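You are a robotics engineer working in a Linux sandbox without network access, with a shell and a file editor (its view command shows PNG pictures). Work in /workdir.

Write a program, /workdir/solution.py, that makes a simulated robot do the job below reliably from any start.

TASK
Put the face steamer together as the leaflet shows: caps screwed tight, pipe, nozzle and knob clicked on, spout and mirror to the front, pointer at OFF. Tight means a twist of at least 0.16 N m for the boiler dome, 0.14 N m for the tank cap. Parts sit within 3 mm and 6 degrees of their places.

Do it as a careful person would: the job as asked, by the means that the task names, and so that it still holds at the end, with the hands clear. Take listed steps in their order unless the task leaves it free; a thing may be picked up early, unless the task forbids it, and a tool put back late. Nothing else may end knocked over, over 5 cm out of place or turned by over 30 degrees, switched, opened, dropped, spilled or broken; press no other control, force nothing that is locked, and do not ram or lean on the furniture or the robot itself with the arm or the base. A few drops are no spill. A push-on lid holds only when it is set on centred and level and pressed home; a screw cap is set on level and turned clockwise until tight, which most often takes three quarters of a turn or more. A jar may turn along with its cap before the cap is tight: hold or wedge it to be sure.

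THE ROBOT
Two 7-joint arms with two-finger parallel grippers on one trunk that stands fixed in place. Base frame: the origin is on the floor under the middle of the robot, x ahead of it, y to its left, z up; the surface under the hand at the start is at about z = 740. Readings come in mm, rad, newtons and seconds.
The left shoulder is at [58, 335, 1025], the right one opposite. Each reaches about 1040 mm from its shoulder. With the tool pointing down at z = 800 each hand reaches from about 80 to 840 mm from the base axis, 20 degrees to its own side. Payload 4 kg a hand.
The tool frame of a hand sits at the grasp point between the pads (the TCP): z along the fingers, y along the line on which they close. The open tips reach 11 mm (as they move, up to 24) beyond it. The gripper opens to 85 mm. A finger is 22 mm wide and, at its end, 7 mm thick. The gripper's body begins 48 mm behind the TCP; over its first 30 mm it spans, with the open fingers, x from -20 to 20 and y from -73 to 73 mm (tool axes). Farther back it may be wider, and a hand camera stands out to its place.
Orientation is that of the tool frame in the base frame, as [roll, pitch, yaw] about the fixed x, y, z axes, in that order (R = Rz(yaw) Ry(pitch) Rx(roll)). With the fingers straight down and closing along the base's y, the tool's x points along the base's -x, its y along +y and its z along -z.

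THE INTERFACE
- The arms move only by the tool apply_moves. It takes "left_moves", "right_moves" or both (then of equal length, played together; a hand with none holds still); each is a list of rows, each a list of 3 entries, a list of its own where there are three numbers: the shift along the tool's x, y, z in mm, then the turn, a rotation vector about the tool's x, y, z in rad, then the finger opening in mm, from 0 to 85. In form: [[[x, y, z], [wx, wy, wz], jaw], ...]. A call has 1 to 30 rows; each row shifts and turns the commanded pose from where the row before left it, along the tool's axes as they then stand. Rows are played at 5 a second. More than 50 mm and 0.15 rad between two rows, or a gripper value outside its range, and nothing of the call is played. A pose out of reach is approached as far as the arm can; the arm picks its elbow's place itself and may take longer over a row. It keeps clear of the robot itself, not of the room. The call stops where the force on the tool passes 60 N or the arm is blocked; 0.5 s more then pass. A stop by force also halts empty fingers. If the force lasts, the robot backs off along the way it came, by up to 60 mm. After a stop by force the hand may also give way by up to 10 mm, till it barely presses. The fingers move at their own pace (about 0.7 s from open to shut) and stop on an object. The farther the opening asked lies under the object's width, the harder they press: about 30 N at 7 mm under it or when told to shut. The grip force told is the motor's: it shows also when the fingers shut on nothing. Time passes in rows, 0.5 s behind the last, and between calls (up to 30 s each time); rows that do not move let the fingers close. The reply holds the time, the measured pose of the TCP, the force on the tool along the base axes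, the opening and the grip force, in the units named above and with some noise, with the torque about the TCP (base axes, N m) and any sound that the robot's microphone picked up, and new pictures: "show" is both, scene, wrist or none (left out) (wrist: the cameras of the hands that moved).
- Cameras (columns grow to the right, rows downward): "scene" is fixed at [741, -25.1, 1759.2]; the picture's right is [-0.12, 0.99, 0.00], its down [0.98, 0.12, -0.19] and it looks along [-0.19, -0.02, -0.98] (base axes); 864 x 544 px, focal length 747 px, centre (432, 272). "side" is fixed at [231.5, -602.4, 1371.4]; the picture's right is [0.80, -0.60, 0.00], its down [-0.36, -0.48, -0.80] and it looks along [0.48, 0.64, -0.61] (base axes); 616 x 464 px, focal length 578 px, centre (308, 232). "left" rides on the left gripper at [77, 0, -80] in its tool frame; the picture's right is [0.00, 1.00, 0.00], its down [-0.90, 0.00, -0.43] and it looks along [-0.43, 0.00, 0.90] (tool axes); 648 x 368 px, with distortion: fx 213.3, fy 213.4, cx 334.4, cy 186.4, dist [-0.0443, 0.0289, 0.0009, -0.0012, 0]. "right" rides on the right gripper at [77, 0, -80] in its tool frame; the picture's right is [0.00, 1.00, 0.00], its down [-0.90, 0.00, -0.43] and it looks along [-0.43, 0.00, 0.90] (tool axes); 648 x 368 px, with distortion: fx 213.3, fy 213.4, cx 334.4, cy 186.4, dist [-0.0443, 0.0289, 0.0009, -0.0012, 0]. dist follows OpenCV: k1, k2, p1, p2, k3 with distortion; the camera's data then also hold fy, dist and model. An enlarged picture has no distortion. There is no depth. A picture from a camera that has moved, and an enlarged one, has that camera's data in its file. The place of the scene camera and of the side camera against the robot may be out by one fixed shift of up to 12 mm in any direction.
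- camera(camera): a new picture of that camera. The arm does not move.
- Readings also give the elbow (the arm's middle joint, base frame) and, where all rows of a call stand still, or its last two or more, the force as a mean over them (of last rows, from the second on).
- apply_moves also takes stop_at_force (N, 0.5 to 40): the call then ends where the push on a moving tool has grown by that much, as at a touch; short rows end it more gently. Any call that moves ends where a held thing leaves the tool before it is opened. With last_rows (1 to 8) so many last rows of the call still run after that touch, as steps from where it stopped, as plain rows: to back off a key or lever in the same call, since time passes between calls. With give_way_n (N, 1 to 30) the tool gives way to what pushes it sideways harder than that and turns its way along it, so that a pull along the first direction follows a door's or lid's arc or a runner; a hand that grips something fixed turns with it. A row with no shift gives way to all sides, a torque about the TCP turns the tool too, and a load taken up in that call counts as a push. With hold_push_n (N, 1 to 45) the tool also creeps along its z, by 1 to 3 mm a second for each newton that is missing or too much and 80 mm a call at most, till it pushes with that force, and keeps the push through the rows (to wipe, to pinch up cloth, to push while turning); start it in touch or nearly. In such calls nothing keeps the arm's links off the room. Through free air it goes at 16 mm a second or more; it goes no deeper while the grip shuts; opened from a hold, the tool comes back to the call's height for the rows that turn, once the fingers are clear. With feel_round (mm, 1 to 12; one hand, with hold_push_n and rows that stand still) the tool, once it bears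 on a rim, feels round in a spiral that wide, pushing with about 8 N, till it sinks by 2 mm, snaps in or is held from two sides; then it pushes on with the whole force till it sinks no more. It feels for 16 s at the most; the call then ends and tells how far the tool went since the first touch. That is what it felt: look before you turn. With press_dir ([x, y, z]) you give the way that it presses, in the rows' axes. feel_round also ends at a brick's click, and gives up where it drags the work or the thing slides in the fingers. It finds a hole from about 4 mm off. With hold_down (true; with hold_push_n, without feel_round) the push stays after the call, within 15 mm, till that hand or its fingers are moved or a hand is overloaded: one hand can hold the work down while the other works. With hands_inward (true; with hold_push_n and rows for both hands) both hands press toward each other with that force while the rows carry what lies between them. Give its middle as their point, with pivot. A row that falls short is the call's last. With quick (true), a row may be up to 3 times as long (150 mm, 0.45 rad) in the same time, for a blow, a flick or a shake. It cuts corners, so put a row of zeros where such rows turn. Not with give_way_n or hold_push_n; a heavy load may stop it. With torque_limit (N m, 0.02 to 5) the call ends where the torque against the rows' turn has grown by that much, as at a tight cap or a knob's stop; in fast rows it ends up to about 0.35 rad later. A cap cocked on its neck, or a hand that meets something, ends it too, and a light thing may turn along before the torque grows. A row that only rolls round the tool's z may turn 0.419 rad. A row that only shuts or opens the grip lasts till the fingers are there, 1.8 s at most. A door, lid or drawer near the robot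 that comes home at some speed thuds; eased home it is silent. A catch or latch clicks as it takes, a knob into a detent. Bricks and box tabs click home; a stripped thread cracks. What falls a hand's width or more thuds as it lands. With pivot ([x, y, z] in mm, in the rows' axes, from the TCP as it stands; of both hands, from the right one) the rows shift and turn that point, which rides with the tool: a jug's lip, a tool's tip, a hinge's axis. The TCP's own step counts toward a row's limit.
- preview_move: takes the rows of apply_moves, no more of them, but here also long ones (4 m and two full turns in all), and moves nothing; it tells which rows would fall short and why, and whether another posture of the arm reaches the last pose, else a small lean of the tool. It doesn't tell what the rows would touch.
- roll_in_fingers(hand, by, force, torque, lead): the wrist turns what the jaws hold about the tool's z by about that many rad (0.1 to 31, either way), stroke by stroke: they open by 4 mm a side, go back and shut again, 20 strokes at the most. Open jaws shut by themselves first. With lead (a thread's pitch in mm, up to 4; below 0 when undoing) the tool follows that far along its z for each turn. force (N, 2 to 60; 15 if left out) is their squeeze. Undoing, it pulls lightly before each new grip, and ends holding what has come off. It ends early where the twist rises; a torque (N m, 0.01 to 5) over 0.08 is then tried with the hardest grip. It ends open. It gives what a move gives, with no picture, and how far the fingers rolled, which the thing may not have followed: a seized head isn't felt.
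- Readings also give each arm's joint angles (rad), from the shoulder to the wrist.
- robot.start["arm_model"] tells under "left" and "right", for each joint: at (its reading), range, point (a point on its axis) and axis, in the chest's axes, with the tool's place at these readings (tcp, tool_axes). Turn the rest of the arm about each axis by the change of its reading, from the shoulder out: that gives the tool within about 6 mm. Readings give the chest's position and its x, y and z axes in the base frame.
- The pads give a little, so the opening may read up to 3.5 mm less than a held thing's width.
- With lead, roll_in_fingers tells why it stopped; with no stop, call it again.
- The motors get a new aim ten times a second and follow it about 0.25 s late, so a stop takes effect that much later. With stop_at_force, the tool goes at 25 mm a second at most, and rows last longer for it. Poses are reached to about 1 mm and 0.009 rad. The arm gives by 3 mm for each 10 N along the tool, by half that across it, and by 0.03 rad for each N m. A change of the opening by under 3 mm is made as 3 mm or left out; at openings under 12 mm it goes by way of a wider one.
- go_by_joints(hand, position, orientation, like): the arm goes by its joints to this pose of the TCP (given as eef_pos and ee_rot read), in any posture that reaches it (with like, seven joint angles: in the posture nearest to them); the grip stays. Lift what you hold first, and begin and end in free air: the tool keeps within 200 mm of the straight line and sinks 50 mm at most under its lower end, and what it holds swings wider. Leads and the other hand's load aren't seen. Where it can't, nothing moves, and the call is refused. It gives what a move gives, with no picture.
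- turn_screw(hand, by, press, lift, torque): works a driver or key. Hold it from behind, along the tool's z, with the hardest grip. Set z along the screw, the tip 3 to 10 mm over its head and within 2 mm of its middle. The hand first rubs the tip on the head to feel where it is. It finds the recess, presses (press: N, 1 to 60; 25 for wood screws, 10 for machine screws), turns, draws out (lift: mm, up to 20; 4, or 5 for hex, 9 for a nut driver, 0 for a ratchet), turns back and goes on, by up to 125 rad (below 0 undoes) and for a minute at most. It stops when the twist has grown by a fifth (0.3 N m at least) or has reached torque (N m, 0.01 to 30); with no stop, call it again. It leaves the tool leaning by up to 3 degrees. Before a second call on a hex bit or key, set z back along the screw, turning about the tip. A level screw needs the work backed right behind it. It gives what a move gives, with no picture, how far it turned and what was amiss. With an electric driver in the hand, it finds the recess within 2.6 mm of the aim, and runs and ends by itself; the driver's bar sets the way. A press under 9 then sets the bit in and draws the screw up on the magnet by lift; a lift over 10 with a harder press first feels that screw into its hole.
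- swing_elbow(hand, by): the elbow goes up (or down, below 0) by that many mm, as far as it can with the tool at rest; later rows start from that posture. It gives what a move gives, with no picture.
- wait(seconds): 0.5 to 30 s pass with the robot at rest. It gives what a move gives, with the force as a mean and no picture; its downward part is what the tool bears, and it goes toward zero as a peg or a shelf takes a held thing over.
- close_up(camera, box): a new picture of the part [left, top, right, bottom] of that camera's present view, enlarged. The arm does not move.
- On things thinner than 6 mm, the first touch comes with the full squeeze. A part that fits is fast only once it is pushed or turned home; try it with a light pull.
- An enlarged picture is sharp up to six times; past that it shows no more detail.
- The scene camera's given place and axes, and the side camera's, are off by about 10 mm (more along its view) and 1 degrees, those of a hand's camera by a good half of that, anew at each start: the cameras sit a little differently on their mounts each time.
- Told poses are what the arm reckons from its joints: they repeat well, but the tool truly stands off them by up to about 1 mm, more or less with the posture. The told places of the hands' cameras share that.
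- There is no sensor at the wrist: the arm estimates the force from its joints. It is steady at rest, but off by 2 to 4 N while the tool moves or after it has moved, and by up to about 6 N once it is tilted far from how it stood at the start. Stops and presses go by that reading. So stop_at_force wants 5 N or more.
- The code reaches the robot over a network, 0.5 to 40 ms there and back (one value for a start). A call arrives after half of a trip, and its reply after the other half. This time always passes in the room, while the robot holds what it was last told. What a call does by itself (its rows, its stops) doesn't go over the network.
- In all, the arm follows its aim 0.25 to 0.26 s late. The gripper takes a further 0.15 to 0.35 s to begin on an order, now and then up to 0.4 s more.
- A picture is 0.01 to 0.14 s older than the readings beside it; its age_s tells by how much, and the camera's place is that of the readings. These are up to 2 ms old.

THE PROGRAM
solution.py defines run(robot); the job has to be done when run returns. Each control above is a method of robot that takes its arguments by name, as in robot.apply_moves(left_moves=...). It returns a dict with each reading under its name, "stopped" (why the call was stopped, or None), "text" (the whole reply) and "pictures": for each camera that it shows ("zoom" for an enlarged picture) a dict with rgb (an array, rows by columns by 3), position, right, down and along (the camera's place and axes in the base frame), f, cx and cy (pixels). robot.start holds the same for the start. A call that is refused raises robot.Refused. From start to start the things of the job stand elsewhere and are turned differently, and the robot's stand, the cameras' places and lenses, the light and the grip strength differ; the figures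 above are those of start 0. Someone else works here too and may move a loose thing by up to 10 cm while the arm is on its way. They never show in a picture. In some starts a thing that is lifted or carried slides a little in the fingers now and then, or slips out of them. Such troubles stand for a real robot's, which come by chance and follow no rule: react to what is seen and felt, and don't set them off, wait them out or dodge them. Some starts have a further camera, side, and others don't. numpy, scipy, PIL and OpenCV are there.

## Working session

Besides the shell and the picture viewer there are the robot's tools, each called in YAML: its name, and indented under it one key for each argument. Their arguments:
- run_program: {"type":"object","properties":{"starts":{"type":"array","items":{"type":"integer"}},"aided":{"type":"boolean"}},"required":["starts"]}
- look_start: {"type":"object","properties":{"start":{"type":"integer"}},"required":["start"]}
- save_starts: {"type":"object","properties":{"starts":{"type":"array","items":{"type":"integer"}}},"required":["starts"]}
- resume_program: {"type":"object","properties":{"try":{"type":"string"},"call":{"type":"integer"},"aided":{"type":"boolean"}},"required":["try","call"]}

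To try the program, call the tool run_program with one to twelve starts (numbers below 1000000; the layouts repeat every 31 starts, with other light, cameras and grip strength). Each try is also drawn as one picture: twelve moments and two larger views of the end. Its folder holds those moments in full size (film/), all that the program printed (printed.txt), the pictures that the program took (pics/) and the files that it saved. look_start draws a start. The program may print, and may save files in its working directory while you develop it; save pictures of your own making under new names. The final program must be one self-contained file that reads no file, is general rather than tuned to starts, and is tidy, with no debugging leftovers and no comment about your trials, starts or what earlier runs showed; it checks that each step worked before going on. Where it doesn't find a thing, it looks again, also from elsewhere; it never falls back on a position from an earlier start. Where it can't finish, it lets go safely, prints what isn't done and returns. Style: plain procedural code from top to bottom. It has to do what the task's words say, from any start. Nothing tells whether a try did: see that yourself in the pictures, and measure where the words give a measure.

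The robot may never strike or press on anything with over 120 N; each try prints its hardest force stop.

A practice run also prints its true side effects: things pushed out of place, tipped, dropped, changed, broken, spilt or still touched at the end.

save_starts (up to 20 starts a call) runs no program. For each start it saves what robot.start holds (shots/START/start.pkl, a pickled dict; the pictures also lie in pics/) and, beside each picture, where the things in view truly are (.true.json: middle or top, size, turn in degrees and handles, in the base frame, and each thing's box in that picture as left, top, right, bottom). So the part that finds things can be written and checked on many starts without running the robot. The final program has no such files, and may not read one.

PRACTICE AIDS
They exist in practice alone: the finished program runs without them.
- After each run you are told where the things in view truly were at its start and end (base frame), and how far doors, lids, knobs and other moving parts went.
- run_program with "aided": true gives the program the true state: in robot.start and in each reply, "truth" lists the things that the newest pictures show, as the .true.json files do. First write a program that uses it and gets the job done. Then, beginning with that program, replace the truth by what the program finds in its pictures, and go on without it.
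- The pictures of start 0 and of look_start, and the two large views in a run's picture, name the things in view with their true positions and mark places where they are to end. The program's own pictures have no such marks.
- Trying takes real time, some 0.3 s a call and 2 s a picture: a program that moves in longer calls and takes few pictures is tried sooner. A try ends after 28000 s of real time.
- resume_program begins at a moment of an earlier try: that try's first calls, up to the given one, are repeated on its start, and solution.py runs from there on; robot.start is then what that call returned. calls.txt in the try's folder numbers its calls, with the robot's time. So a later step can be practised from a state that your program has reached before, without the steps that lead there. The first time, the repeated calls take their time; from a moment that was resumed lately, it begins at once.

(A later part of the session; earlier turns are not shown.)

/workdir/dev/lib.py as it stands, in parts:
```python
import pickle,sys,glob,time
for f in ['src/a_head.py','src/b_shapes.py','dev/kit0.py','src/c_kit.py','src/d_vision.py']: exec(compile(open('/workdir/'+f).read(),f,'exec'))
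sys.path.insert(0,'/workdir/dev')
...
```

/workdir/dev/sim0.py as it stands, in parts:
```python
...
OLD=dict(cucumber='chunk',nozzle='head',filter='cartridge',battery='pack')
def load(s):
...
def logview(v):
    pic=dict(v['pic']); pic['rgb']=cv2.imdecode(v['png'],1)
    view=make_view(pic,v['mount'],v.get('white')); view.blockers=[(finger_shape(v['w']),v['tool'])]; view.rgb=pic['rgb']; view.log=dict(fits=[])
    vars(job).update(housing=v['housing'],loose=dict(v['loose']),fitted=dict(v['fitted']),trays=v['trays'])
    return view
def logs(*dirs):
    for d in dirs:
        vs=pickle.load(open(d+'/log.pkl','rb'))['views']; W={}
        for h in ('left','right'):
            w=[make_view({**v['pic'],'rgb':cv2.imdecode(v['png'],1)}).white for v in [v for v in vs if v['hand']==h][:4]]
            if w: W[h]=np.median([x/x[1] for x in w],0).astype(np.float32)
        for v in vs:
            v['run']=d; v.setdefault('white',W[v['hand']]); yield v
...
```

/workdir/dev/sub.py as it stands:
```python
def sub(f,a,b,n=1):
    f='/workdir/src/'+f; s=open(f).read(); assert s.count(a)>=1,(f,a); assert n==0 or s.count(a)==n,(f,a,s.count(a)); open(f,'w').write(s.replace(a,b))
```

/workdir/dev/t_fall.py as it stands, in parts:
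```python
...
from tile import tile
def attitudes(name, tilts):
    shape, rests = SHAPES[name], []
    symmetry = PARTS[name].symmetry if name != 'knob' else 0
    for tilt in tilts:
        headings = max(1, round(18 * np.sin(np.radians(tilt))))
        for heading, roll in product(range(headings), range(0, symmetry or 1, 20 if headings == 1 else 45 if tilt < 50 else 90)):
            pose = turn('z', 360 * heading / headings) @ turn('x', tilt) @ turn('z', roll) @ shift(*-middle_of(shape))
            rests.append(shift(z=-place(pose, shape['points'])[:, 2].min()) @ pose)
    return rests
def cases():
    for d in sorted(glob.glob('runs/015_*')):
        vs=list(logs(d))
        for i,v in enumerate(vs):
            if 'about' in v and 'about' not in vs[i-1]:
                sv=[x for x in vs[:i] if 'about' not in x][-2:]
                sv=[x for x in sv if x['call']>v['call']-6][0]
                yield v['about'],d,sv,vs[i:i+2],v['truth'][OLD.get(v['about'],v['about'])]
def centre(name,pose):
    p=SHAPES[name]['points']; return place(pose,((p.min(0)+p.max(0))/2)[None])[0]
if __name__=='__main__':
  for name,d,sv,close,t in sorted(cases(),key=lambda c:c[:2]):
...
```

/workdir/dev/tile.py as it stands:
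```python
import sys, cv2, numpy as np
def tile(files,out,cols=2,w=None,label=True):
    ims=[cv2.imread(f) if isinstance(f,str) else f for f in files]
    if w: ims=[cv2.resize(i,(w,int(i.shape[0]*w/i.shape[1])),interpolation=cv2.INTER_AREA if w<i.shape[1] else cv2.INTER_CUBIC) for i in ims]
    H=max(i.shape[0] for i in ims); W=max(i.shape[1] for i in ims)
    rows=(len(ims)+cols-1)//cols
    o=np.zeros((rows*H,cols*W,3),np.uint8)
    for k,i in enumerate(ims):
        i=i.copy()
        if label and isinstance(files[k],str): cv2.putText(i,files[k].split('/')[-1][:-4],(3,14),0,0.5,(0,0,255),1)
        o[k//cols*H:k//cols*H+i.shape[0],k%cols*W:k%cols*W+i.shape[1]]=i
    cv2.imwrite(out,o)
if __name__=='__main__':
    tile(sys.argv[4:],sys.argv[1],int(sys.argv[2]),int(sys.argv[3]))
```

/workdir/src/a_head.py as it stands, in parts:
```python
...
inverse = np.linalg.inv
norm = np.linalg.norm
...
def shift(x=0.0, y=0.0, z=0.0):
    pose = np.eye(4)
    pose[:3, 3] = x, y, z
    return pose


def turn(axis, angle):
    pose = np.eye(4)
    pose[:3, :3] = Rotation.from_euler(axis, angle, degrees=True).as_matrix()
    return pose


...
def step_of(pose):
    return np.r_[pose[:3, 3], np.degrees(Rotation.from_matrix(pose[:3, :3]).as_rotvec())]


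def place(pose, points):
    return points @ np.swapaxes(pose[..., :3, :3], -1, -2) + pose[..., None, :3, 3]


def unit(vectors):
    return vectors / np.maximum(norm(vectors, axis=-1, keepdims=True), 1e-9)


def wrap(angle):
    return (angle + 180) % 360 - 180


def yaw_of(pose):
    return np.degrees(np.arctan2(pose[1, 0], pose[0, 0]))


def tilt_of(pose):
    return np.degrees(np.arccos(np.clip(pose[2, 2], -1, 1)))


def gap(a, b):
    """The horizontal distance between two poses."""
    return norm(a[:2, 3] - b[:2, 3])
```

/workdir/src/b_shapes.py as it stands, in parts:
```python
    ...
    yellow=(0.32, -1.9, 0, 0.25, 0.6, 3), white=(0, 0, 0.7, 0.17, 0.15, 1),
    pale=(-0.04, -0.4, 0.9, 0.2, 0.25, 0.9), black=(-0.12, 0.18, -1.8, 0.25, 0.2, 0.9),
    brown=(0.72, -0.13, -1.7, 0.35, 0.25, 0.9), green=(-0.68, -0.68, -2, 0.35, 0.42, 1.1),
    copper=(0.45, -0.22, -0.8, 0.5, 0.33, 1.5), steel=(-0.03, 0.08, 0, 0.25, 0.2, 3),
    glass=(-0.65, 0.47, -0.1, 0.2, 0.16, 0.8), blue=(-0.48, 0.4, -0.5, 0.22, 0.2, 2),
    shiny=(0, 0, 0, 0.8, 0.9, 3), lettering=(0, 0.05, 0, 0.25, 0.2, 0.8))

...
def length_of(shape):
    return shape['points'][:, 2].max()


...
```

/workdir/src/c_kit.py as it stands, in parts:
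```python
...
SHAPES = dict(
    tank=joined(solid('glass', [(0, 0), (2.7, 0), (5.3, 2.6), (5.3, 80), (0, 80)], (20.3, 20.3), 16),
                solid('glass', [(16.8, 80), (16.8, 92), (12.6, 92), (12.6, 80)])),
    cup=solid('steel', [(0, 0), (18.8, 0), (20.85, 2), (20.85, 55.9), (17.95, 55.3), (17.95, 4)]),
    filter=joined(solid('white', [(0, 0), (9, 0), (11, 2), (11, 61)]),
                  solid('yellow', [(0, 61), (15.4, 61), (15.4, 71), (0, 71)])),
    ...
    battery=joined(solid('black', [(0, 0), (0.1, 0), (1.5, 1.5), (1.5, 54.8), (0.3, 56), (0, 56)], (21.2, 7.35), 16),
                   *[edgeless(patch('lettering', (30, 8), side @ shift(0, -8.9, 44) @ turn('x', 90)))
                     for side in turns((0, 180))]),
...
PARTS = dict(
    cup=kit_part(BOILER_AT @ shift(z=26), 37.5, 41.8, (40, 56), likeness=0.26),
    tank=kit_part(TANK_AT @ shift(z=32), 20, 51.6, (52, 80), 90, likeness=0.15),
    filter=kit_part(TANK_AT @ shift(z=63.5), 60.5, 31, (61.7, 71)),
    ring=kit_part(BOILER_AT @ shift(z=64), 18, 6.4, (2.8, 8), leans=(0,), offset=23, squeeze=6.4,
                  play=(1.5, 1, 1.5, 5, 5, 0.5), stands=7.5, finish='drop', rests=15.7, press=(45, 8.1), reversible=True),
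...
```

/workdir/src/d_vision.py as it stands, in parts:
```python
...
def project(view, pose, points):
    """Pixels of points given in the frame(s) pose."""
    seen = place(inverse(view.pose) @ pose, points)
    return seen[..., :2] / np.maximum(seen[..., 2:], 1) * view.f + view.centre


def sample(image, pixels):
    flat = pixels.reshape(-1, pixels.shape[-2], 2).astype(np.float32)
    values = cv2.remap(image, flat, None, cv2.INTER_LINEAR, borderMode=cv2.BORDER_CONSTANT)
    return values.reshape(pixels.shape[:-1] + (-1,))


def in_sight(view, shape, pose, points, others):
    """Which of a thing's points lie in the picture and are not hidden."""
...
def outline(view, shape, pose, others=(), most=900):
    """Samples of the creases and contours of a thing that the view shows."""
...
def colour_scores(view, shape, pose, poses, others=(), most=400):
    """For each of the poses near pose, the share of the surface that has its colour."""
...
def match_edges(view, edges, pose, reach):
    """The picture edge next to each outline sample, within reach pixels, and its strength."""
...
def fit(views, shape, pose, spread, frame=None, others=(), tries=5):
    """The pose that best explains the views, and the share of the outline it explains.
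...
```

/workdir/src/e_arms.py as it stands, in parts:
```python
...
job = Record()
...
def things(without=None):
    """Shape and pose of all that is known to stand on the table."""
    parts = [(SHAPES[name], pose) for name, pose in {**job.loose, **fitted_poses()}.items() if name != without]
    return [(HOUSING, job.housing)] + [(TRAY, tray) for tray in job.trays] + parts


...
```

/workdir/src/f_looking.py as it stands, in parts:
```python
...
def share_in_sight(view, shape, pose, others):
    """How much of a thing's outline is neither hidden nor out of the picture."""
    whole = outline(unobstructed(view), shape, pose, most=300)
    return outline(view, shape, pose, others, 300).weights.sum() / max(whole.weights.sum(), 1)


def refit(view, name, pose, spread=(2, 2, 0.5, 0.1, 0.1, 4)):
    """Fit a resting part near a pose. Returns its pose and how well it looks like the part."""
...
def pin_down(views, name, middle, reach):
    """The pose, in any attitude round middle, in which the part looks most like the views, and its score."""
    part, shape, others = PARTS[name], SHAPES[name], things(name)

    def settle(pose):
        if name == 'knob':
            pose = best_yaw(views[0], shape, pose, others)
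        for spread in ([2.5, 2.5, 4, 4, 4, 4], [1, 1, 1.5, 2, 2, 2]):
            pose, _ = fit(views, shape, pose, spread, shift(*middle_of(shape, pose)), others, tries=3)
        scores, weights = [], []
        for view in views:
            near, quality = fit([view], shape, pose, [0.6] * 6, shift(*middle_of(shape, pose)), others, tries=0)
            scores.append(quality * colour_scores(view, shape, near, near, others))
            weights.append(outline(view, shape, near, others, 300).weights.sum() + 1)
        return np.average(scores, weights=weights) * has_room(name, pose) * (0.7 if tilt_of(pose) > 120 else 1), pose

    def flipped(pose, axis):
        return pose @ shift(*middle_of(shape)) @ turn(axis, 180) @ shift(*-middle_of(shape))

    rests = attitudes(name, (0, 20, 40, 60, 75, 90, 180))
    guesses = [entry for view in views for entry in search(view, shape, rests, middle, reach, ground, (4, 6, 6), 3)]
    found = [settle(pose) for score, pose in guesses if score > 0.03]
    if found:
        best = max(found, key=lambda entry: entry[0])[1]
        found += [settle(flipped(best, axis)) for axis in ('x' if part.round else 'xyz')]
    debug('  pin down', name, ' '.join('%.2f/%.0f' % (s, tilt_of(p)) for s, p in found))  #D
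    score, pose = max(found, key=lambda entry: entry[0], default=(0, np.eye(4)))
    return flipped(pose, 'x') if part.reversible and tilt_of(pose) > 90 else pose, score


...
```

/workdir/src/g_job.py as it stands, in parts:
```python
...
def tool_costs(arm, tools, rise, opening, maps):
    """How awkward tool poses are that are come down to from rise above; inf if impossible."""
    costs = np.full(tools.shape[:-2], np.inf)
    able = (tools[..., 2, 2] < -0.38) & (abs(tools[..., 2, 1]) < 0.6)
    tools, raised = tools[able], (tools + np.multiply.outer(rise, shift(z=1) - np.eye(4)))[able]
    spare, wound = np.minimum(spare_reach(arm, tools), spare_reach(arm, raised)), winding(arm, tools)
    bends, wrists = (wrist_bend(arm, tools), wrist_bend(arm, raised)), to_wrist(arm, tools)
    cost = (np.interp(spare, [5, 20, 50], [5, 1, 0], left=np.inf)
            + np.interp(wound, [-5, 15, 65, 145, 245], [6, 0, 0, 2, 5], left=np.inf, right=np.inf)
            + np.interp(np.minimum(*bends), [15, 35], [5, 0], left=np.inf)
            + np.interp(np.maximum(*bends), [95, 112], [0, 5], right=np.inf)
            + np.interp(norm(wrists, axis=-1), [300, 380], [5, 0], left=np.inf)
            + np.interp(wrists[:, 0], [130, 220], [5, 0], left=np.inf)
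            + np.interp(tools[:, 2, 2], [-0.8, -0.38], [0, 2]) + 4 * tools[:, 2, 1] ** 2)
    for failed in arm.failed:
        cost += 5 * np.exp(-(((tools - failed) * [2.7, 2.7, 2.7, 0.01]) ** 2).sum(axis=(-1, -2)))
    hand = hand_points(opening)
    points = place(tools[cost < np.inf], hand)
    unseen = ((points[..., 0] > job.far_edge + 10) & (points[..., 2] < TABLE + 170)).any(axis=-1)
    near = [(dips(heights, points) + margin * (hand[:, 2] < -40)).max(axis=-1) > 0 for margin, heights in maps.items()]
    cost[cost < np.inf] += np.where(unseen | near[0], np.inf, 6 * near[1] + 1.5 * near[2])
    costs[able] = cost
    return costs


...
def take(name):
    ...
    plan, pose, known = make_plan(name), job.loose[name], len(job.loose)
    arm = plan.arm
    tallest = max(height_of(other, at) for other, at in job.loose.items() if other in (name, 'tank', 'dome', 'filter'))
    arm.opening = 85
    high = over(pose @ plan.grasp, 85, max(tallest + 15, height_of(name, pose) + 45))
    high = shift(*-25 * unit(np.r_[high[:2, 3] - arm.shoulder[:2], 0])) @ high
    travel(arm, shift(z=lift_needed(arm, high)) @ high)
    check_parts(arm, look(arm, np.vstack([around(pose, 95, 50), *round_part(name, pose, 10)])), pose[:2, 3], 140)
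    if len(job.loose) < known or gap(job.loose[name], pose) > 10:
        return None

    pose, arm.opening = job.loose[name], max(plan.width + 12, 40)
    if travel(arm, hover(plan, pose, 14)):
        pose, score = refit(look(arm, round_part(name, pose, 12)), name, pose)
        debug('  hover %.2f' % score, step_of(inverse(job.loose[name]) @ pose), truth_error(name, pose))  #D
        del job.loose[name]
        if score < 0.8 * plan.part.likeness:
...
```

```bash
cd /workdir && cat > /tmp/e3.py <<'E'
exec(open('dev/sub.py').read())
sub('g_job.py', "[-5, 15, 65, 145, 245], [6, 0, 0, 2, 5]", "[-5, 15, 40, 70, 145, 245], [6, 0.5, 0, 0.2, 2, 5]")
sub('g_job.py', "gap(job.loose[name], pose) > 10:", "norm(step_of(inverse(pose) @ job.loose[name])) > 10:")
s=open('dev/t_fall.py').read()
i=s.index('def attitudes'); j=s.index('def cases'); k=s.index("if __name__")
open('dev/t_fall.py','w').write(s[:i]+s[j:k])
E
python3 /tmp/e3.py
cat > dev/t_insp.py <<'E'
exec(open('/workdir/dev/t_fall.py').read())
import os
part=int(os.environ.get('PART',0)); parts=int(os.environ.get('PARTS',1))
out=[]
def debug(*a):
    global last; last=a[-1]
for n,(name,d,sv,close,t) in enumerate(sorted(cases(),key=lambda c:c[:2])):
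    if n%parts!=part or sys.argv[1:] and name not in sys.argv[1:]: continue
    views=[logview(v) for v in close]; t0=time.time()
    p,s=pin_down(views,name,np.array(t['centre'][:2])+[6,-5],max(30,.45*length_of(SHAPES[name])))
    print('%-9s'%name,d[-2:],'tilt %3d/%3.0f'%(t['tilt'],tilt_of(p)),(centre(name,p)-t['centre']).round(1),'score %.2f |'%s,last,'| refit',' '.join('%.2f'%refit(v,name,p)[1] for v in views),'%.1fs'%(time.time()-t0),flush=True)
    out.append((name,d,p,job.housing,dict(job.loose),job.trays))
if not sys.argv[1:]: pickle.dump(out,open('dev/fallen%d.pkl'%part,'wb'))
E
export OMP_NUM_THREADS=1 OPENBLAS_NUM_THREADS=1; (PART=0 PARTS=2 python3 dev/t_insp.py > /tmp/o0 2>&1 & PART=1 PARTS=2 python3 dev/t_insp.py > /tmp/o1 2>&1; wait); sort /tmp/o0 /tmp/o1
```

```text
basket    37 tilt  41/ 41 [-0.4 -0.1 -0.5] score 0.56 | 0.56/41 0.14/99 0.13/17 0.56/41 0.09/179 0.11/31 0.11/142 | refit 0.70 0.71 2.5s
basket    38 tilt  79/ 79 [-0.  -0.5 -0.6] score 0.41 | 0.41/79 0.08/169 0.09/69 0.41/79 0.11/77 0.08/73 0.07/107 | refit 0.43 0.61 3.3s
battery   31 tilt  90/ 91 [ 1.4  0.4 -0.9] score 0.29 | 0.27/91 0.09/178 0.10/7 0.20/68 0.13/37 0.26/91 0.28/89 0.28/89 0.29/91 | refit 0.28 0.45 3.8s
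battery   35 tilt  90/ 89 [0.9 0.5 0.4] score 0.34 | 0.34/89 0.31/89 0.20/51 0.34/89 0.16/14 0.15/26 0.33/92 0.31/92 0.34/88 | refit 0.33 0.53 5.0s
battery   36 tilt  90/ 89 [ 0.6 -0.3 -0.8] score 0.36 | 0.34/91 0.35/89 0.14/12 0.35/89 0.18/22 0.12/33 0.35/91 0.34/91 0.36/89 | refit 0.41 0.51 3.3s
battery   38 tilt  58/ 58 [-0.  -1.2 -0.9] score 0.32 | 0.32/58 0.13/58 0.12/69 0.32/58 0.11/23 0.13/95 0.22/122 0.21/122 0.32/58 | refit 0.37 0.44 4.8s
cap       33 tilt   7/  7 [ 0.8 -0.6 -0.5] score 0.61 | 0.60/7 0.61/7 0.21/20 0.60/7 0.60/7 0.43/5 0.30/173 | refit 0.82 0.73 2.2s
cap       36 tilt   0/  0 [ 1.  -0.2  0. ] score 0.60 | 0.59/0 0.60/0 0.25/39 0.59/0 0.59/1 0.57/2 0.28/180 | refit 0.61 0.57 3.4s
cucumber  31 tilt  45/ 46 [ 0.2 -0.7 -0.1] score 0.20 | 0.20/46 0.08/84 0.08/21 0.20/46 0.09/27 0.08/20 0.13/132 | refit 0.25 0.25 2.4s
cucumber  33 tilt   0/  5 [ 0.5 -0.9 -2.1] score 0.22 | 0.20/6 0.14/174 0.21/6 0.22/5 0.20/5 0.14/173 0.14/173 | refit 0.19 0.24 3.0s
cucumber  35 tilt   0/  2 [ 0.9  0.3 -0.9] score 0.17 | 0.17/2 0.12/178 0.07/50 0.11/12 0.11/169 0.14/20 0.12/178 | refit 0.18 0.16 2.5s
cucumber  39 tilt   0/  1 [-0.7  1.1 -1.1] score 0.24 | 0.23/6 0.24/1 0.16/175 0.23/1 0.17/178 0.17/13 0.17/178 | refit 0.22 0.27 3.5s
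cup       33 tilt  70/ 72 [ 0.4 -1.3 -0.3] score 0.45 | 0.45/72 0.37/107 0.10/89 0.45/72 0.42/110 0.10/161 0.41/110 | refit 0.57 0.56 1.9s
cup       35 tilt  14/ 14 [0.6 0.8 0.5] score 0.52 | 0.52/14 0.20/31 0.14/92 0.39/166 0.31/18 0.52/14 0.38/166 | refit 0.53 0.78 3.0s
cup       38 tilt  70/ 71 [ 0.1 -0.7  0.3] score 0.46 | 0.46/71 0.21/92 0.13/42 0.45/73 0.36/106 0.13/31 0.41/109 | refit 0.53 0.64 2.5s
dome      36 tilt  90/ 90 [ 0.   0.3 -0.4] score 0.49 | 0.49/90 0.12/88 0.06/72 0.48/90 0.15/82 0.06/3 0.11/92 | refit 0.64 0.60 3.4s
filter    31 tilt  24/ 24 [ 0.8  1.1 -0.5] score 0.62 | 0.62/24 0.35/19 0.20/3 0.62/24 0.30/18 0.28/21 0.03/156 | refit 0.80 0.74 2.3s
filter    33 tilt  86/ 86 [ 0.5 -0.3 -0. ] score 0.52 | 0.52/86 0.15/40 0.07/76 0.51/86 0.13/45 0.04/41 0.11/94 | refit 0.61 0.70 3.0s
filter    39 tilt  86/ 84 [0.6 0.7 0.2] score 0.64 | 0.64/84 0.20/96 0.08/163 0.64/84 0.11/75 0.06/44 0.14/95 | refit 0.76 0.87 2.9s
knob      36 tilt   0/  1 [ 1.1  0.2 -0.3] score 0.51 | 0.50/1 0.27/179 0.19/106 0.51/1 0.51/1 0.14/54 0.29/179 | refit 0.50 0.53 4.1s
knob      37 tilt   0/  1 [0.7 0.3 0. ] score 0.62 | 0.62/1 0.36/180 0.18/48 0.36/180 0.20/97 0.19/31 0.36/180 | refit 0.64 0.58 3.0s
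mirror    31 tilt  95/ 94 [ 1.2  0.7 -2.4] score 0.55 | 0.55/94 0.29/92 0.14/91 0.35/96 0.28/86 0.29/94 0.06/86 0.01/89 0.20/94 | refit 0.74 0.65 13.1s
mirror    33 tilt  86/ 86 [ 0.3  0.1 -0.8] score 0.65 | 0.65/86 0.24/86 0.09/35 0.65/86 0.42/89 0.09/178 0.04/95 0.01/95 0.22/86 | refit 0.74 0.89 13.4s
mirror    35 tilt  79/ 79 [-0.1 -0.3 -0.3] score 0.49 | 0.07/43 0.05/70 0.08/97 0.34/63 0.44/79 0.19/180 0.02/105 0.04/103 0.49/79 | refit 0.44 0.77 12.8s
mirror    36 tilt  95/ 94 [ 1.2 -0.  -0.7] score 0.59 | 0.59/94 0.52/90 0.47/93 0.50/92 0.45/94 0.59/94 0.02/92 0.06/87 0.16/95 | refit 0.71 0.77 12.9s
mirror    37 tilt  85/ 85 [-0.1 -0.6 -0.2] score 0.48 | 0.44/85 0.09/41 0.08/89 0.12/178 0.11/100 0.13/167 0.11/94 0.13/96 0.48/85 | refit 0.39 0.78 12.3s
mirror    38 tilt  98/ 98 [-0.5 -1.3 -0.1] score 0.57 | 0.57/98 0.41/97 0.43/93 0.42/97 0.44/93 0.42/93 0.06/83 0.06/82 0.13/99 | refit 0.71 0.72 12.0s
mirror    39 tilt  84/ 89 [-12.   -3.8 -17.9] score 0.33 | 0.17/89 0.33/89 0.12/91 0.12/86 0.12/72 0.06/100 0.06/93 0.07/91 0.10/95 | refit 0.69 0.01 11.0s
nozzle    33 tilt  93/ 93 [ 0.2 -0.4 -0.3] score 0.73 | 0.73/93 0.26/70 0.15/37 0.73/93 0.26/75 0.14/19 0.03/87 0.08/85 0.10/93 | refit 0.91 0.91 3.9s
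nozzle    37 tilt  93/ 92 [ 0.3 -0.3 -1. ] score 0.60 | 0.60/92 0.29/70 0.10/17 0.59/92 0.14/21 0.14/41 0.03/86 0.20/89 0.08/92 | refit 0.70 0.80 4.3s
pipe      35 tilt  90/ 90 [ 0.7  0.  -1.6] score 0.31 | 0.31/90 0.10/77 0.11/99 0.30/90 0.11/90 0.08/95 0.11/89 | refit 0.40 0.37 2.2s
pipe      38 tilt  90/ 90 [-0.1 -0.7 -0.2] score 0.24 | 0.24/90 0.08/78 0.10/96 0.24/90 0.08/77 0.06/75 0.09/82 | refit 0.27 0.34 2.3s
pipe      39 tilt  90/ 90 [-1.1  0.9 -0.4] score 0.30 | 0.30/90 0.04/45 0.06/41 0.29/90 0.12/69 0.07/2 0.15/76 | refit 0.39 0.37 2.5s
ring      37 tilt  60/ 60 [ 0.1  0.1 -0.4] score 0.34 | 0.34/60 0.11/84 0.09/100 0.34/60 0.13/28 0.07/17 0.20/120 | refit 0.38 0.46 3.0s
ring      38 tilt  57/ 57 [-0.3 -0.6  0.6] score 0.29 | 0.10/98 0.11/69 0.03/37 0.29/57 0.09/44 0.02/95 0.17/123 | refit 0.36 0.37 2.8s
tank      31 tilt  90/ 90 [ 1.6  1.  -0.9] score 0.41 | 0.41/90 0.08/90 0.07/75 0.41/90 0.18/102 0.12/37 0.17/90 0.17/90 0.41/90 | refit 0.50 0.55 3.7s
tank      33 tilt  90/ 91 [ 0.7  0.4 -0.6] score 0.30 | 0.30/90 0.10/75 0.15/90 0.21/89 0.30/91 0.12/90 0.20/90 0.20/90 0.29/91 | refit 0.35 0.54 3.1s
tank      35 tilt  12/ 12 [ 0.4 -0.2  0.1] score 0.40 | 0.32/168 0.09/5 0.06/77 0.16/22 0.13/96 0.12/19 0.40/12 0.40/12 0.32/167 | refit 0.49 0.51 3.8s
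tank      37 tilt  85/ 72 [ -4.2 -28.8   3.6] score 0.11 | 0.10/171 0.09/62 0.10/60 0.08/171 0.11/73 0.08/173 0.07/108 0.07/108 0.11/72 | refit 0.09 0.20 3.6s
tank      39 tilt  90/ 90 [ 0.   1.  -0.5] score 0.44 | 0.32/91 0.44/90 0.07/83 0.26/79 0.12/177 0.19/98 0.25/90 0.24/91 0.44/90 | refit 0.56 0.56 3.6s
vial      31 tilt  90/ 91 [0.  0.8 0.9] score 0.22 | 0.22/91 0.09/30 0.05/177 0.05/93 0.03/42 0.03/93 0.04/87 | refit 0.34 0.15 2.4s
vial      33 tilt  13/ 12 [-0.4 -0.4 -0.6] score 0.26 | 0.23/12 0.26/12 0.12/19 0.24/13 0.20/12 0.04/56 0.04/165 | refit 0.33 0.33 2.5s
vial      36 tilt  90/ 92 [ 1.4 -0.5 -0.1] score 0.23 | 0.23/92 0.07/33 0.03/167 0.17/81 0.11/87 0.04/87 | refit 0.34 0.23 2.1s
```

```bash
cd /workdir && cat > dev/t_bat.py <<'E'
exec(open('/workdir/dev/t_fall.py').read())
F=[e for k in (0,1) for e in pickle.load(open('dev/fallen%d.pkl'%k,'rb'))]
ims=[]
for name,d,sv,close,t in cases():
    p=[e[2] for e in F if e[0]==name and e[1]==d][0]
    if name=='battery':
        view=logview(close[1]); side=1 if (inverse(p)@view.pose)[1,3]>0 else -1
        g=np.mgrid[56:0:-.2,-23:23:.2]; P=np.stack([-side*g[1],side*8.85+0*g[0],g[0]],-1)
        ims.append(cv2.cvtColor(sample(view.rgb,project(view,p,P.reshape(-1,3)).reshape(*g.shape[1:],2)),cv2.COLOR_RGB2BGR))
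        h=sample(view.hues,project(view,p,P.reshape(-1,3)).reshape(*g.shape[1:],2)); print(d,np.round(h[...,2].mean(1)[::10],1))
    if name in('cucumber','pipe','vial','battery','tank'):
        for v in close:
            view=logview(v); sh=SHAPES[name]; q=fit([view],sh,p,[.6]*6,None,things(name),0)
            px=project(view,q[0],sh['spots']); facing=np.einsum('ij,ij->i',sh['spot_normals'],unit((inverse(p)@view.pose)[:3,3]-sh['spots']))>.3
            facing[facing]=in_sight(view,sh,p,sh['spots'][facing],things(name))
            h=sample(view.hues,px[None])[0]
            print(name,d[-2:],'q %.2f c %.2f'%(q[1],colour_scores(view,sh,q[0],q[0],things(name))),*[(c,np.median(h[m],0),np.std(h[m],0)) for c in set(sh['spot_colours']) for m in [facing&(sh['spot_colours']==c)] if m.sum()>3])
cv2.imwrite('dev/t2.png',np.hstack(ims))
E
export OMP_NUM_THREADS=1; python3 dev/t_bat.py | sed 's/np.str_//g; s/array//g; s/, dtype=float32//g' | sort | cut -c1-200
```

```text
battery 31 q 0.58 c 0.39 (('lettering'), ([ 0.02,  0.11, -0.61]), ([0.02, 0.02, 0.05])) (('black'), ([-0.01,  0.11, -0.63]), ([0.11, 0.06, 0.7 ]))
battery 31 q 0.63 c 0.57 (('lettering'), ([-0.03,  0.14, -1.1 ]), ([0.01, 0.02, 0.06])) (('black'), ([-0.03,  0.13, -1.03]), ([0.03, 0.03, 0.49]))
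battery 35 q 0.52 c 0.48 (('lettering'), ([-0.02,  0.04,  0.33]), ([0.  , 0.07, 0.83])) (('black'), ([-0.02,  0.14, -0.7 ]), ([0.03, 0.04, 0.41]))
battery 35 q 0.79 c 0.54 (('lettering'), ([-0.02,  0.05,  0.22]), ([0.01, 0.08, 0.91])) (('black'), ([-0.04,  0.16, -0.93]), ([0.03, 0.04, 0.5 ]))
battery 36 q 0.68 c 0.59 (('lettering'), ([-0.02,  0.07, -0.29]), ([0.01, 0.05, 0.92])) (('black'), ([-0.04,  0.14, -1.01]), ([0.04, 0.04, 0.44]))
battery 36 q 0.69 c 0.47 (('lettering'), ([-0.02,  0.06,  0.22]), ([0.01, 0.05, 0.84])) (('black'), ([-0.04,  0.13, -0.71]), ([0.07, 0.05, 0.59]))
battery 38 q 0.69 c 0.43 (('lettering'), ([-0.  ,  0.03, -0.11]), ([0.03, 0.02, 1.1 ])) (('black'), ([ 0.02,  0.01, -1.13]), ([0.1 , 0.07, 0.45]))
battery 38 q 0.72 c 0.48 (('lettering'), ([-0.02,  0.05,  0.21]), ([0.02, 0.02, 0.97])) (('black'), ([ 0.  ,  0.06, -1.07]), ([0.05, 0.06, 0.44]))
cucumber 31 q 0.49 c 0.40 (('green'), ([-0.74, -1.13, -1.4 ]), ([0.25, 0.2 , 0.42])) (('pale'), ([-0.01, -0.65,  0.07]), ([0.03, 0.15, 0.36]))
cucumber 31 q 0.50 c 0.39 (('green'), ([-0.81, -1.08, -1.4 ]), ([0.26, 0.26, 0.36])) (('pale'), ([-0.02, -0.72, -0.01]), ([0.05, 0.17, 0.46]))
cucumber 33 q 0.35 c 0.56 (('green'), ([-0.52, -0.57, -1.64]), ([0.13, 0.4 , 0.59])) (('pale'), ([-0.03, -0.56,  1.35]), ([0.04, 0.16, 0.15]))
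cucumber 33 q 0.49 c 0.51 (('green'), ([-0.66, -0.55, -1.67]), ([0.16, 0.5 , 0.64])) (('pale'), ([-0.04, -0.17,  1.06]), ([0.07, 0.26, 0.23]))
cucumber 35 q 0.34 c 0.48 (('green'), ([-0.33, -0.88, -1.  ]), ([0.28, 0.38, 0.73])) (('pale'), ([-0.06, -0.54,  1.16]), ([0.08, 0.19, 0.3 ]))
cucumber 35 q 0.44 c 0.41 (('green'), ([-0.15, -0.77, -1.63]), ([0.18, 0.24, 0.42])) (('pale'), ([-0.07, -0.6 ,  1.22]), ([0.07, 0.17, 0.25]))
cucumber 39 q 0.33 c 0.63 (('green'), ([-0.64, -0.41, -1.76]), ([0.11, 0.32, 0.6 ])) (('pale'), ([-0.05, -0.45,  1.4 ]), ([0.04, 0.13, 0.13]))
cucumber 39 q 0.51 c 0.51 (('green'), ([-0.76, -0.42, -1.67]), ([0.13, 0.42, 0.66])) (('pale'), ([-0.02, -0.22,  1.15]), ([0.09, 0.22, 0.25]))
pipe 35 q 0.47 c 0.61 (('copper'), ([ 0.6 , -0.38, -0.11]), ([0.1 , 0.14, 0.89]))
pipe 35 q 0.56 c 0.58 (('copper'), ([ 0.62, -0.4 ,  0.09]), ([0.12, 0.15, 0.92]))
pipe 38 q 0.54 c 0.50 (('copper'), ([ 0.66, -0.47, -0.07]), ([0.13, 0.14, 0.58]))
pipe 38 q 0.57 c 0.37 (('copper'), ([ 0.68, -0.52,  0.25]), ([0.2 , 0.21, 0.66]))
pipe 39 q 0.49 c 0.61 (('copper'), ([ 0.48, -0.3 ,  0.3 ]), ([0.24, 0.18, 0.95]))
pipe 39 q 0.49 c 0.62 (('copper'), ([ 0.55, -0.33,  0.54]), ([0.11, 0.09, 0.44]))
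runs/015_start31 [-0.7 -1.  -1.1 -1.1 -1.1 -1.1 -1.1 -1.1 -1.2 -1.2 -1.2 -1.2 -1.2 -1.1 -1.1 -0.5 -0.4 -0.8 -0.9 -1.  -0.6 -0.1 -0.3 -0.3 -0.1 -0.8 -0.9 -0.8]
runs/015_start35 [-0.7 -0.7 -0.7 -0.6 -0.  -0.2 -0.2 -0.1 -0.5 -0.8 -0.6 -0.7 -0.4 -0.3 -0.9 -0.9 -0.9 -0.9 -1.  -1.  -1.  -1.  -1.  -1.  -1.  -1.  -1.  -1.1]
runs/015_start36 [-0.5 -0.8 -0.8 -0.7 -0.2 -0.3 -0.3 -0.3 -0.7 -1.  -0.8 -0.9 -0.6 -0.5 -1.1 -1.1 -1.1 -1.1 -1.1 -1.1 -1.1 -1.1 -1.1 -1.1 -1.1 -1.1 -1.1 -1.1]
runs/015_start38 [-1.  -0.9 -1.  -0.9 -0.3 -0.4 -0.4 -0.3 -0.7 -1.  -0.9 -0.8 -0.5 -0.6 -1.  -1.  -1.  -1.1 -1.1 -1.1 -1.1 -1.1 -1.1 -1.1 -1.1 -1.1 -1.1 -1.1]
tank 31 q 0.59 c 0.65 (('glass'), ([-0.57,  0.4 ,  0.4 ]), ([0.07, 0.04, 0.17]))
tank 31 q 0.62 c 0.70 (('glass'), ([-0.59,  0.42,  0.34]), ([0.09, 0.05, 0.2 ]))
tank 33 q 0.44 c 0.44 (('glass'), ([-0.48,  0.35,  0.43]), ([0.16, 0.07, 0.22]))
tank 33 q 0.68 c 0.63 (('glass'), ([-0.5 ,  0.37,  0.18]), ([0.09, 0.04, 0.21]))
tank 35 q 0.60 c 0.68 (('glass'), ([-0.59,  0.43,  0.15]), ([0.15, 0.06, 0.17]))
tank 35 q 0.63 c 0.64 (('glass'), ([-0.61,  0.44,  0.22]), ([0.17, 0.09, 0.2 ]))
tank 37 q 0.11 c 0.58 (('glass'), ([-0.52,  0.38,  0.01]), ([0.12, 0.04, 0.38]))
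tank 37 q 0.31 c 0.52 (('glass'), ([-0.51,  0.36,  0.27]), ([0.15, 0.12, 0.41]))
tank 39 q 0.56 c 0.79 (('glass'), ([-0.6 ,  0.46,  0.29]), ([0.08, 0.03, 0.14]))
tank 39 q 0.66 c 0.68 (('glass'), ([-0.62,  0.45,  0.15]), ([0.13, 0.08, 0.27]))
vial 31 q 0.39 c 0.28 (('brown'), ([ 0.95, -0.47, -1.15]), ([0.23, 0.14, 0.47])) (('black'), ([ 0.  ,  0.04, -1.56]), ([0.06, 0.03, 0.67]))
vial 31 q 0.69 c 0.39 (('brown'), ([ 0.79, -0.44, -1.24]), ([0.22, 0.21, 0.27])) (('black'), ([ 0.04,  0.01, -1.56]), ([0.05, 0.07, 0.16]))
vial 33 q 0.53 c 0.50 (('brown'), ([ 0.62, -0.19, -1.54]), ([0.3 , 0.17, 0.45])) (('black'), ([ 0.03,  0.07, -1.36]), ([0.06, 0.03, 0.07]))
vial 33 q 0.57 c 0.45 (('brown'), ([ 0.87, -0.35, -1.61]), ([0.17, 0.21, 0.25])) (('black'), ([ 0.05,  0.04, -1.62]), ([0.16, 0.08, 0.36]))
vial 36 q 0.64 c 0.28 (('brown'), ([ 1.03, -0.52, -1.15]), ([0.21, 0.23, 0.4 ])) (('black'), ([-0.02,  0.12, -1.33]), ([0.04, 0.04, 0.43]))
vial 36 q 0.72 c 0.37 (('brown'), ([ 0.94, -0.43, -1.04]), ([0.21, 0.23, 0.32])) (('black'), ([-0.05,  0.13, -1.36]), ([0.06, 0.03, 0.27]))
```

View /workdir/dev/t2.png

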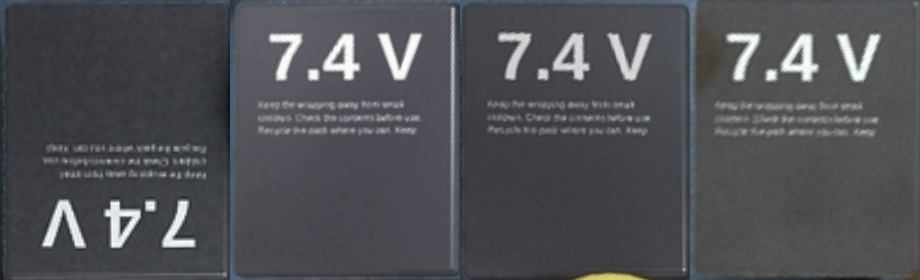

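```bash
cd /workdir && cat > /tmp/e4.py <<'E'
exec(open('dev/sub.py').read())
sub('b_shapes.py', "lettering=(0, 0.05, 0, 0.25, 0.2, 0.8)", "lettering=(0, 0, 1.1, 0.25, 0.2, 0.65)")
sub('b_shapes.py', "black=(-0.12, 0.18, -1.8, 0.25, 0.2, 0.9)", "black=(-0.08, 0.15, -1.55, 0.25, 0.2, 0.95)")
sub('b_shapes.py', "brown=(0.72, -0.13, -1.7, 0.35, 0.25, 0.9)", "brown=(0.78, -0.24, -1.55, 0.37, 0.3, 0.9)")
sub('b_shapes.py', "green=(-0.68, -0.68, -2, 0.35, 0.42, 1.1)", "green=(-0.65, -0.72, -1.85, 0.37, 0.48, 1.1)")
sub('b_shapes.py', "copper=(0.45, -0.22, -0.8, 0.5, 0.33, 1.5)", "copper=(0.48, -0.26, -0.5, 0.5, 0.33, 1.6)")
sub('c_kit.py', "(30, 8), side @ shift(0, -8.9, 44)", "(30, 9), side @ shift(0, -8.9, 44.5)")
sub('f_looking.py', "(4, 6, 6), 3)]", "(4, 6, 6), 4)]")
E
python3 /tmp/e4.py
cat > dev/t_reg.py <<'E'
exec(open('/workdir/dev/sim0.py').read())
from collections import defaultdict
R=defaultdict(lambda: defaultdict(list))
for v in logs(*sys.argv[1:]):
    if 'about' in v or not v['fits'] or v['held']: continue
    view=logview(v); seen=set()
    for name,pose,q,_,_ in v['fits']:
        if name not in PARTS or name in seen: continue
        t=v['truth'].get(OLD.get(name,name))
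        p=SHAPES[name]['points']; c=place(pose,((p.min(0)+p.max(0))/2)[None])[0]
        if not t or norm(c-t['centre'])>3 or (t.get('tilt') or 0)>4: continue
        if name=='knob' and abs(wrap(t['yaw']-yaw_of(pose)))>10: continue
        seen.add(name)
        if share_in_sight(view,SHAPES[name],pose,things(name))<.7 and pose[2,3]<760: continue
        res=view.f/norm(view.pose[:3,3]-c)
        kind='seat' if pose[2,3]>760 else 'far' if res<1.25 else 'mid' if res<2.6 else 'near'
        s=refit(view,name,pose)[1]; R[name][kind].append(s)
        if kind!='seat':
            for k,a in enumerate((0,120,240)): R[name]['false'].append(refit(view,name,shift(*(45*turn('z',a)[:2,0]))@pose)[1])
for name in PARTS:
    print('%-9s %.2f'%(name,PARTS[name].likeness),' | '.join('%s n%d %s'%(k,len(R[name][k]),np.percentile(R[name][k],[0,10,50] if k!='false' else [50,95,100])) for k in ('far','mid','near','seat','false') if R[name][k]))
E
export OMP_NUM_THREADS=1 OPENBLAS_NUM_THREADS=1; time (python3 dev/t_reg.py runs/013_* runs/014_* runs/015_start3[13] > /tmp/o0 2>&1 & python3 dev/t_reg.py runs/015_start3[4-9] > /tmp/o1 2>&1; wait); cat /tmp/o0 /tmp/o1; python3 dev/t_insp.py battery tank cucumber vial | cut -c1-190
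```

```text
Traceback (most recent call last):
  File "/workdir/dev/t_reg.py", line 4, in <module>
    for v in logs(*sys.argv[1:]):
             ~~~~^^^^^^^^^^^^^^^
  File "<string>", line 24, in logs
FileNotFoundError: [Errno 2] No such file or directory: 'runs/014_start1/log.pkl'
cup       0.26 far n30 [0.35 0.36 0.39] | mid n7 [0.36 0.36 0.38] | near n5 [0.39 0.4  0.42] | false n126 [0.01 0.06 0.13]
tank      0.15 far n23 [0.37 0.39 0.42] | mid n10 [0.32 0.33 0.39] | near n5 [0.33 0.34 0.36] | false n114 [0.03 0.07 0.11]
filter    0.20 far n33 [0.19 0.33 0.45] | mid n9 [0.32 0.33 0.56] | near n5 [0.59 0.62 0.65] | false n141 [0.   0.   0.01]
ring      0.20 far n27 [0.34 0.4  0.47] | mid n4 [0.35 0.39 0.52] | near n5 [0.31 0.36 0.44] | false n108 [0.01 0.02 0.03]
basket    0.25 far n31 [0.25 0.41 0.51] | mid n5 [0.43 0.48 0.55] | near n5 [0.47 0.47 0.49] | false n123 [0.   0.02 0.08]
cucumber  0.20 far n26 [0.14 0.27 0.34] | mid n12 [0.22 0.24 0.26] | near n4 [0.23 0.24 0.27] | false n126 [0.   0.01 0.01]
dome      0.20 far n30 [0.38 0.41 0.47] | mid n3 [0.45 0.46 0.5 ] | near n5 [0.55 0.55 0.57] | false n114 [0.02 0.04 0.08]
cap       0.25 far n29 [0.34 0.39 0.48] | mid n5 [0.19 0.29 0.55] | near n5 [0.43 0.43 0.53] | false n117 [0.   0.01 0.03]
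knob      0.18 far n34 [0.02 0.14 0.19] | mid n2 [0.58 0.58 0.58] | near n2 [0.57 0.58 0.61] | false n114 [0. 0. 0.]
vial      0.15 far n22 [0.   0.23 0.3 ] | mid n7 [0.35 0.37 0.41] | near n2 [0.39 0.39 0.39] | false n93 [0. 0. 0.]
battery   0.20 far n31 [0.15 0.25 0.36] | mid n6 [0.44 0.46 0.48] | near n4 [0.35 0.36 0.38] | false n123 [0.01 0.04 0.09]
pipe      0.17 far n44 [0.26 0.29 0.33] | mid n12 [0.33 0.33 0.37] | near n5 [0.29 0.3  0.31] | false n183 [0.01 0.05 0.16]
nozzle    0.20 far n40 [0.25 0.45 0.5 ] | mid n11 [0.57 0.58 0.64] | near n5 [0.68 0.68 0.69] | false n168 [0.   0.01 0.02]
mirror    0.17 far n1 [0.37 0.37 0.37] | mid n3 [0.32 0.32 0.33] | near n5 [0.42 0.45 0.5 ] | false n27 [0.02 0.04 0.05]
battery   31 tilt  90/ 89 [ 1.4  0.3 -0.8] score 0.40 | 0.17/93 0.39/89 0.14/81 0.11/178 0.39/89 0.15/37 0.26/91 0.14/25 0.29/91 0.27/91 0.40/89 | refit 0.41 0.59 5.0s
battery   35 tilt  90/ 88 [0.8 0.5 0.4] score 0.45 | 0.45/89 0.29/89 0.09/35 0.11/31 0.45/89 0.27/89 0.16/26 0.10/20 0.32/92 0.29/92 0.45/88 | refit 0.44 0.69 4.8s
battery   36 tilt  90/ 89 [ 0.6 -0.3 -0.8] score 0.48 | 0.47/89 0.32/91 0.18/91 0.16/88 0.47/89 0.19/22 0.15/22 0.13/33 0.35/91 0.32/91 0.48/89 | refit 0.55 0.65 4.2s
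battery   38 tilt  58/ 58 [-0.  -1.2 -0.9] score 0.45 | 0.44/58 0.16/58 0.08/36 0.13/69 0.44/58 0.14/18 0.14/91 0.10/19 0.24/122 0.23/122 0.45/58 | refit 0.52 0.61 4.7s
cucumber  31 tilt  45/ 46 [ 0.2 -0.7 -0.1] score 0.23 | 0.23/46 0.10/84 0.09/95 0.09/21 0.23/46 0.07/61 0.11/27 0.09/20 0.15/132 | refit 0.30 0.28 3.1s
cucumber  33 tilt   0/  5 [ 0.5 -0.9 -2.1] score 0.23 | 0.21/6 0.22/6 0.15/174 0.21/7 0.23/5 0.21/5 0.15/173 0.21/7 0.15/173 | refit 0.20 0.26 3.6s
cucumber  35 tilt   0/  2 [ 0.9  0.3 -0.9] score 0.20 | 0.20/2 0.13/178 0.15/13 0.08/50 0.12/12 0.13/169 0.15/20 0.17/14 0.13/178 | refit 0.21 0.18 3.7s
cucumber  39 tilt   0/  1 [-0.6  1.1 -0.8] score 0.26 | 0.24/6 0.25/1 0.26/1 0.16/175 0.24/1 0.18/178 0.14/25 0.17/13 0.18/178 | refit 0.21 0.31 3.9s
tank      31 tilt  90/ 90 [ 1.6  1.  -0.9] score 0.41 | 0.41/90 0.08/90 0.07/75 0.08/55 0.41/90 0.18/102 0.13/172 0.12/37 0.17/90 0.17/90 0.41/90 | refit 0.50 0.55 5.2s
tank      33 tilt  90/ 91 [ 0.7  0.4 -0.6] score 0.30 | 0.30/90 0.10/75 0.15/90 0.12/86 0.21/89 0.30/91 0.12/90 0.08/66 0.20/90 0.20/90 0.29/91 | refit 0.35 0.54 4.1s
tank      35 tilt  12/ 12 [ 0.4 -0.2  0.1] score 0.40 | 0.32/168 0.09/5 0.09/91 0.06/77 0.16/22 0.32/167 0.13/96 0.12/19 0.40/12 0.40/12 0.32/167 | refit 0.49 0.51 5.4s
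tank      37 tilt  85/ 85 [0.5 0.1 0.3] score 0.33 | 0.10/171 0.10/77 0.09/62 0.10/60 0.32/85 0.08/171 0.11/73 0.08/173 0.19/93 0.18/93 0.33/85 | refit 0.46 0.41 6.1s
tank      39 tilt  90/ 90 [ 0.   1.  -0.5] score 0.44 | 0.32/91 0.44/90 0.06/67 0.07/83 0.26/79 0.09/169 0.12/177 0.19/98 0.25/90 0.24/91 0.44/90 | refit 0.56 0.56 4.9s
vial      31 tilt  90/ 91 [0.  0.8 0.9] score 0.34 | 0.34/91 0.14/30 0.07/177 0.08/6 0.06/90 0.04/93 0.04/42 0.04/94 0.05/87 | refit 0.50 0.29 3.6s
vial      33 tilt  13/ 12 [-0.4 -0.4 -0.6] score 0.35 | 0.34/12 0.33/12 0.35/12 0.16/19 0.33/13 0.35/14 0.06/56 0.03/25 0.05/165 | refit 0.46 0.41 3.2s
vial      36 tilt  90/ 92 [ 1.3 -0.5 -0. ] score 0.35 | 0.35/92 0.10/37 0.08/163 0.35/92 0.20/87 0.16/58 0.13/44 0.07/87 | refit 0.51 0.37 3.0s
real	3m3.651s
user	4m31.902s
sys	0m4.063s
```

```bash
cd /workdir && cat > dev/t_cuc2.py <<'E'
exec(open('/workdir/dev/t_fall.py').read())
F=[e for k in (0,1) for e in pickle.load(open('dev/fallen%d.pkl'%k,'rb'))]
ims=[]
for name,d,sv,close,t in cases():
    if name!='cucumber': continue
    p=[e[2] for e in F if e[0]==name and e[1]==d][0]
    if t['tilt']<1: p=shift(t['centre'][0],t['centre'][1],t['centre'][2]-20)
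    print(t)
    for v in close:
        view=logview(v); sh=SHAPES[name]; q,qq=fit([view],sh,p,[1,1,.3,.1,.1,.1],None,things(name),3)
        e=outline(view,sh,q,things(name)); px=project(view,q,e.points); f,s=match_edges(view,e,q,2)
        c=px.mean(0).astype(int); k=4; o=np.maximum(c-75,0)
        im=cv2.resize(cv2.cvtColor(view.rgb,cv2.COLOR_RGB2BGR)[o[1]:o[1]+150,o[0]:o[0]+150],None,fx=k,fy=k,interpolation=cv2.INTER_CUBIC)
        for a,g in zip(px,(s>.4)&(norm(f-px,axis=1)<1)): cv2.circle(im,tuple(((a-o+.5)*k).astype(int)),1,(255,0,255) if g else (0,0,255),-1)
        ims.append(im)
tile(ims,'dev/t2.png',4,480)
E
export OMP_NUM_THREADS=1; python3 dev/t_cuc2.py | cut -c1-250
```

```text
{'name': 'cucumber chunk', 'centre': [663.0, 142.0, 763.0], 'size': [24.0, 24.0, 40.0], 'yaw': -104.0, 'tilt': 45, 'foot_top_z': [739.0, 788.0]}
{'name': 'cucumber chunk', 'centre': [641.0, 225.0, 764.0], 'size': [24.0, 24.0, 40.0], 'yaw': -98.0, 'tilt': 0, 'foot_top_z': [744.0, 784.0]}
{'name': 'cucumber chunk', 'centre': [672.0, 75.0, 760.0], 'size': [24.0, 24.0, 40.0], 'yaw': -115.0, 'tilt': 0, 'foot_top_z': [740.0, 780.0]}
{'name': 'cucumber chunk', 'centre': [721.0, 268.0, 764.0], 'size': [24.0, 24.0, 40.0], 'yaw': -93.0, 'tilt': 0, 'foot_top_z': [744.0, 784.0]}
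```

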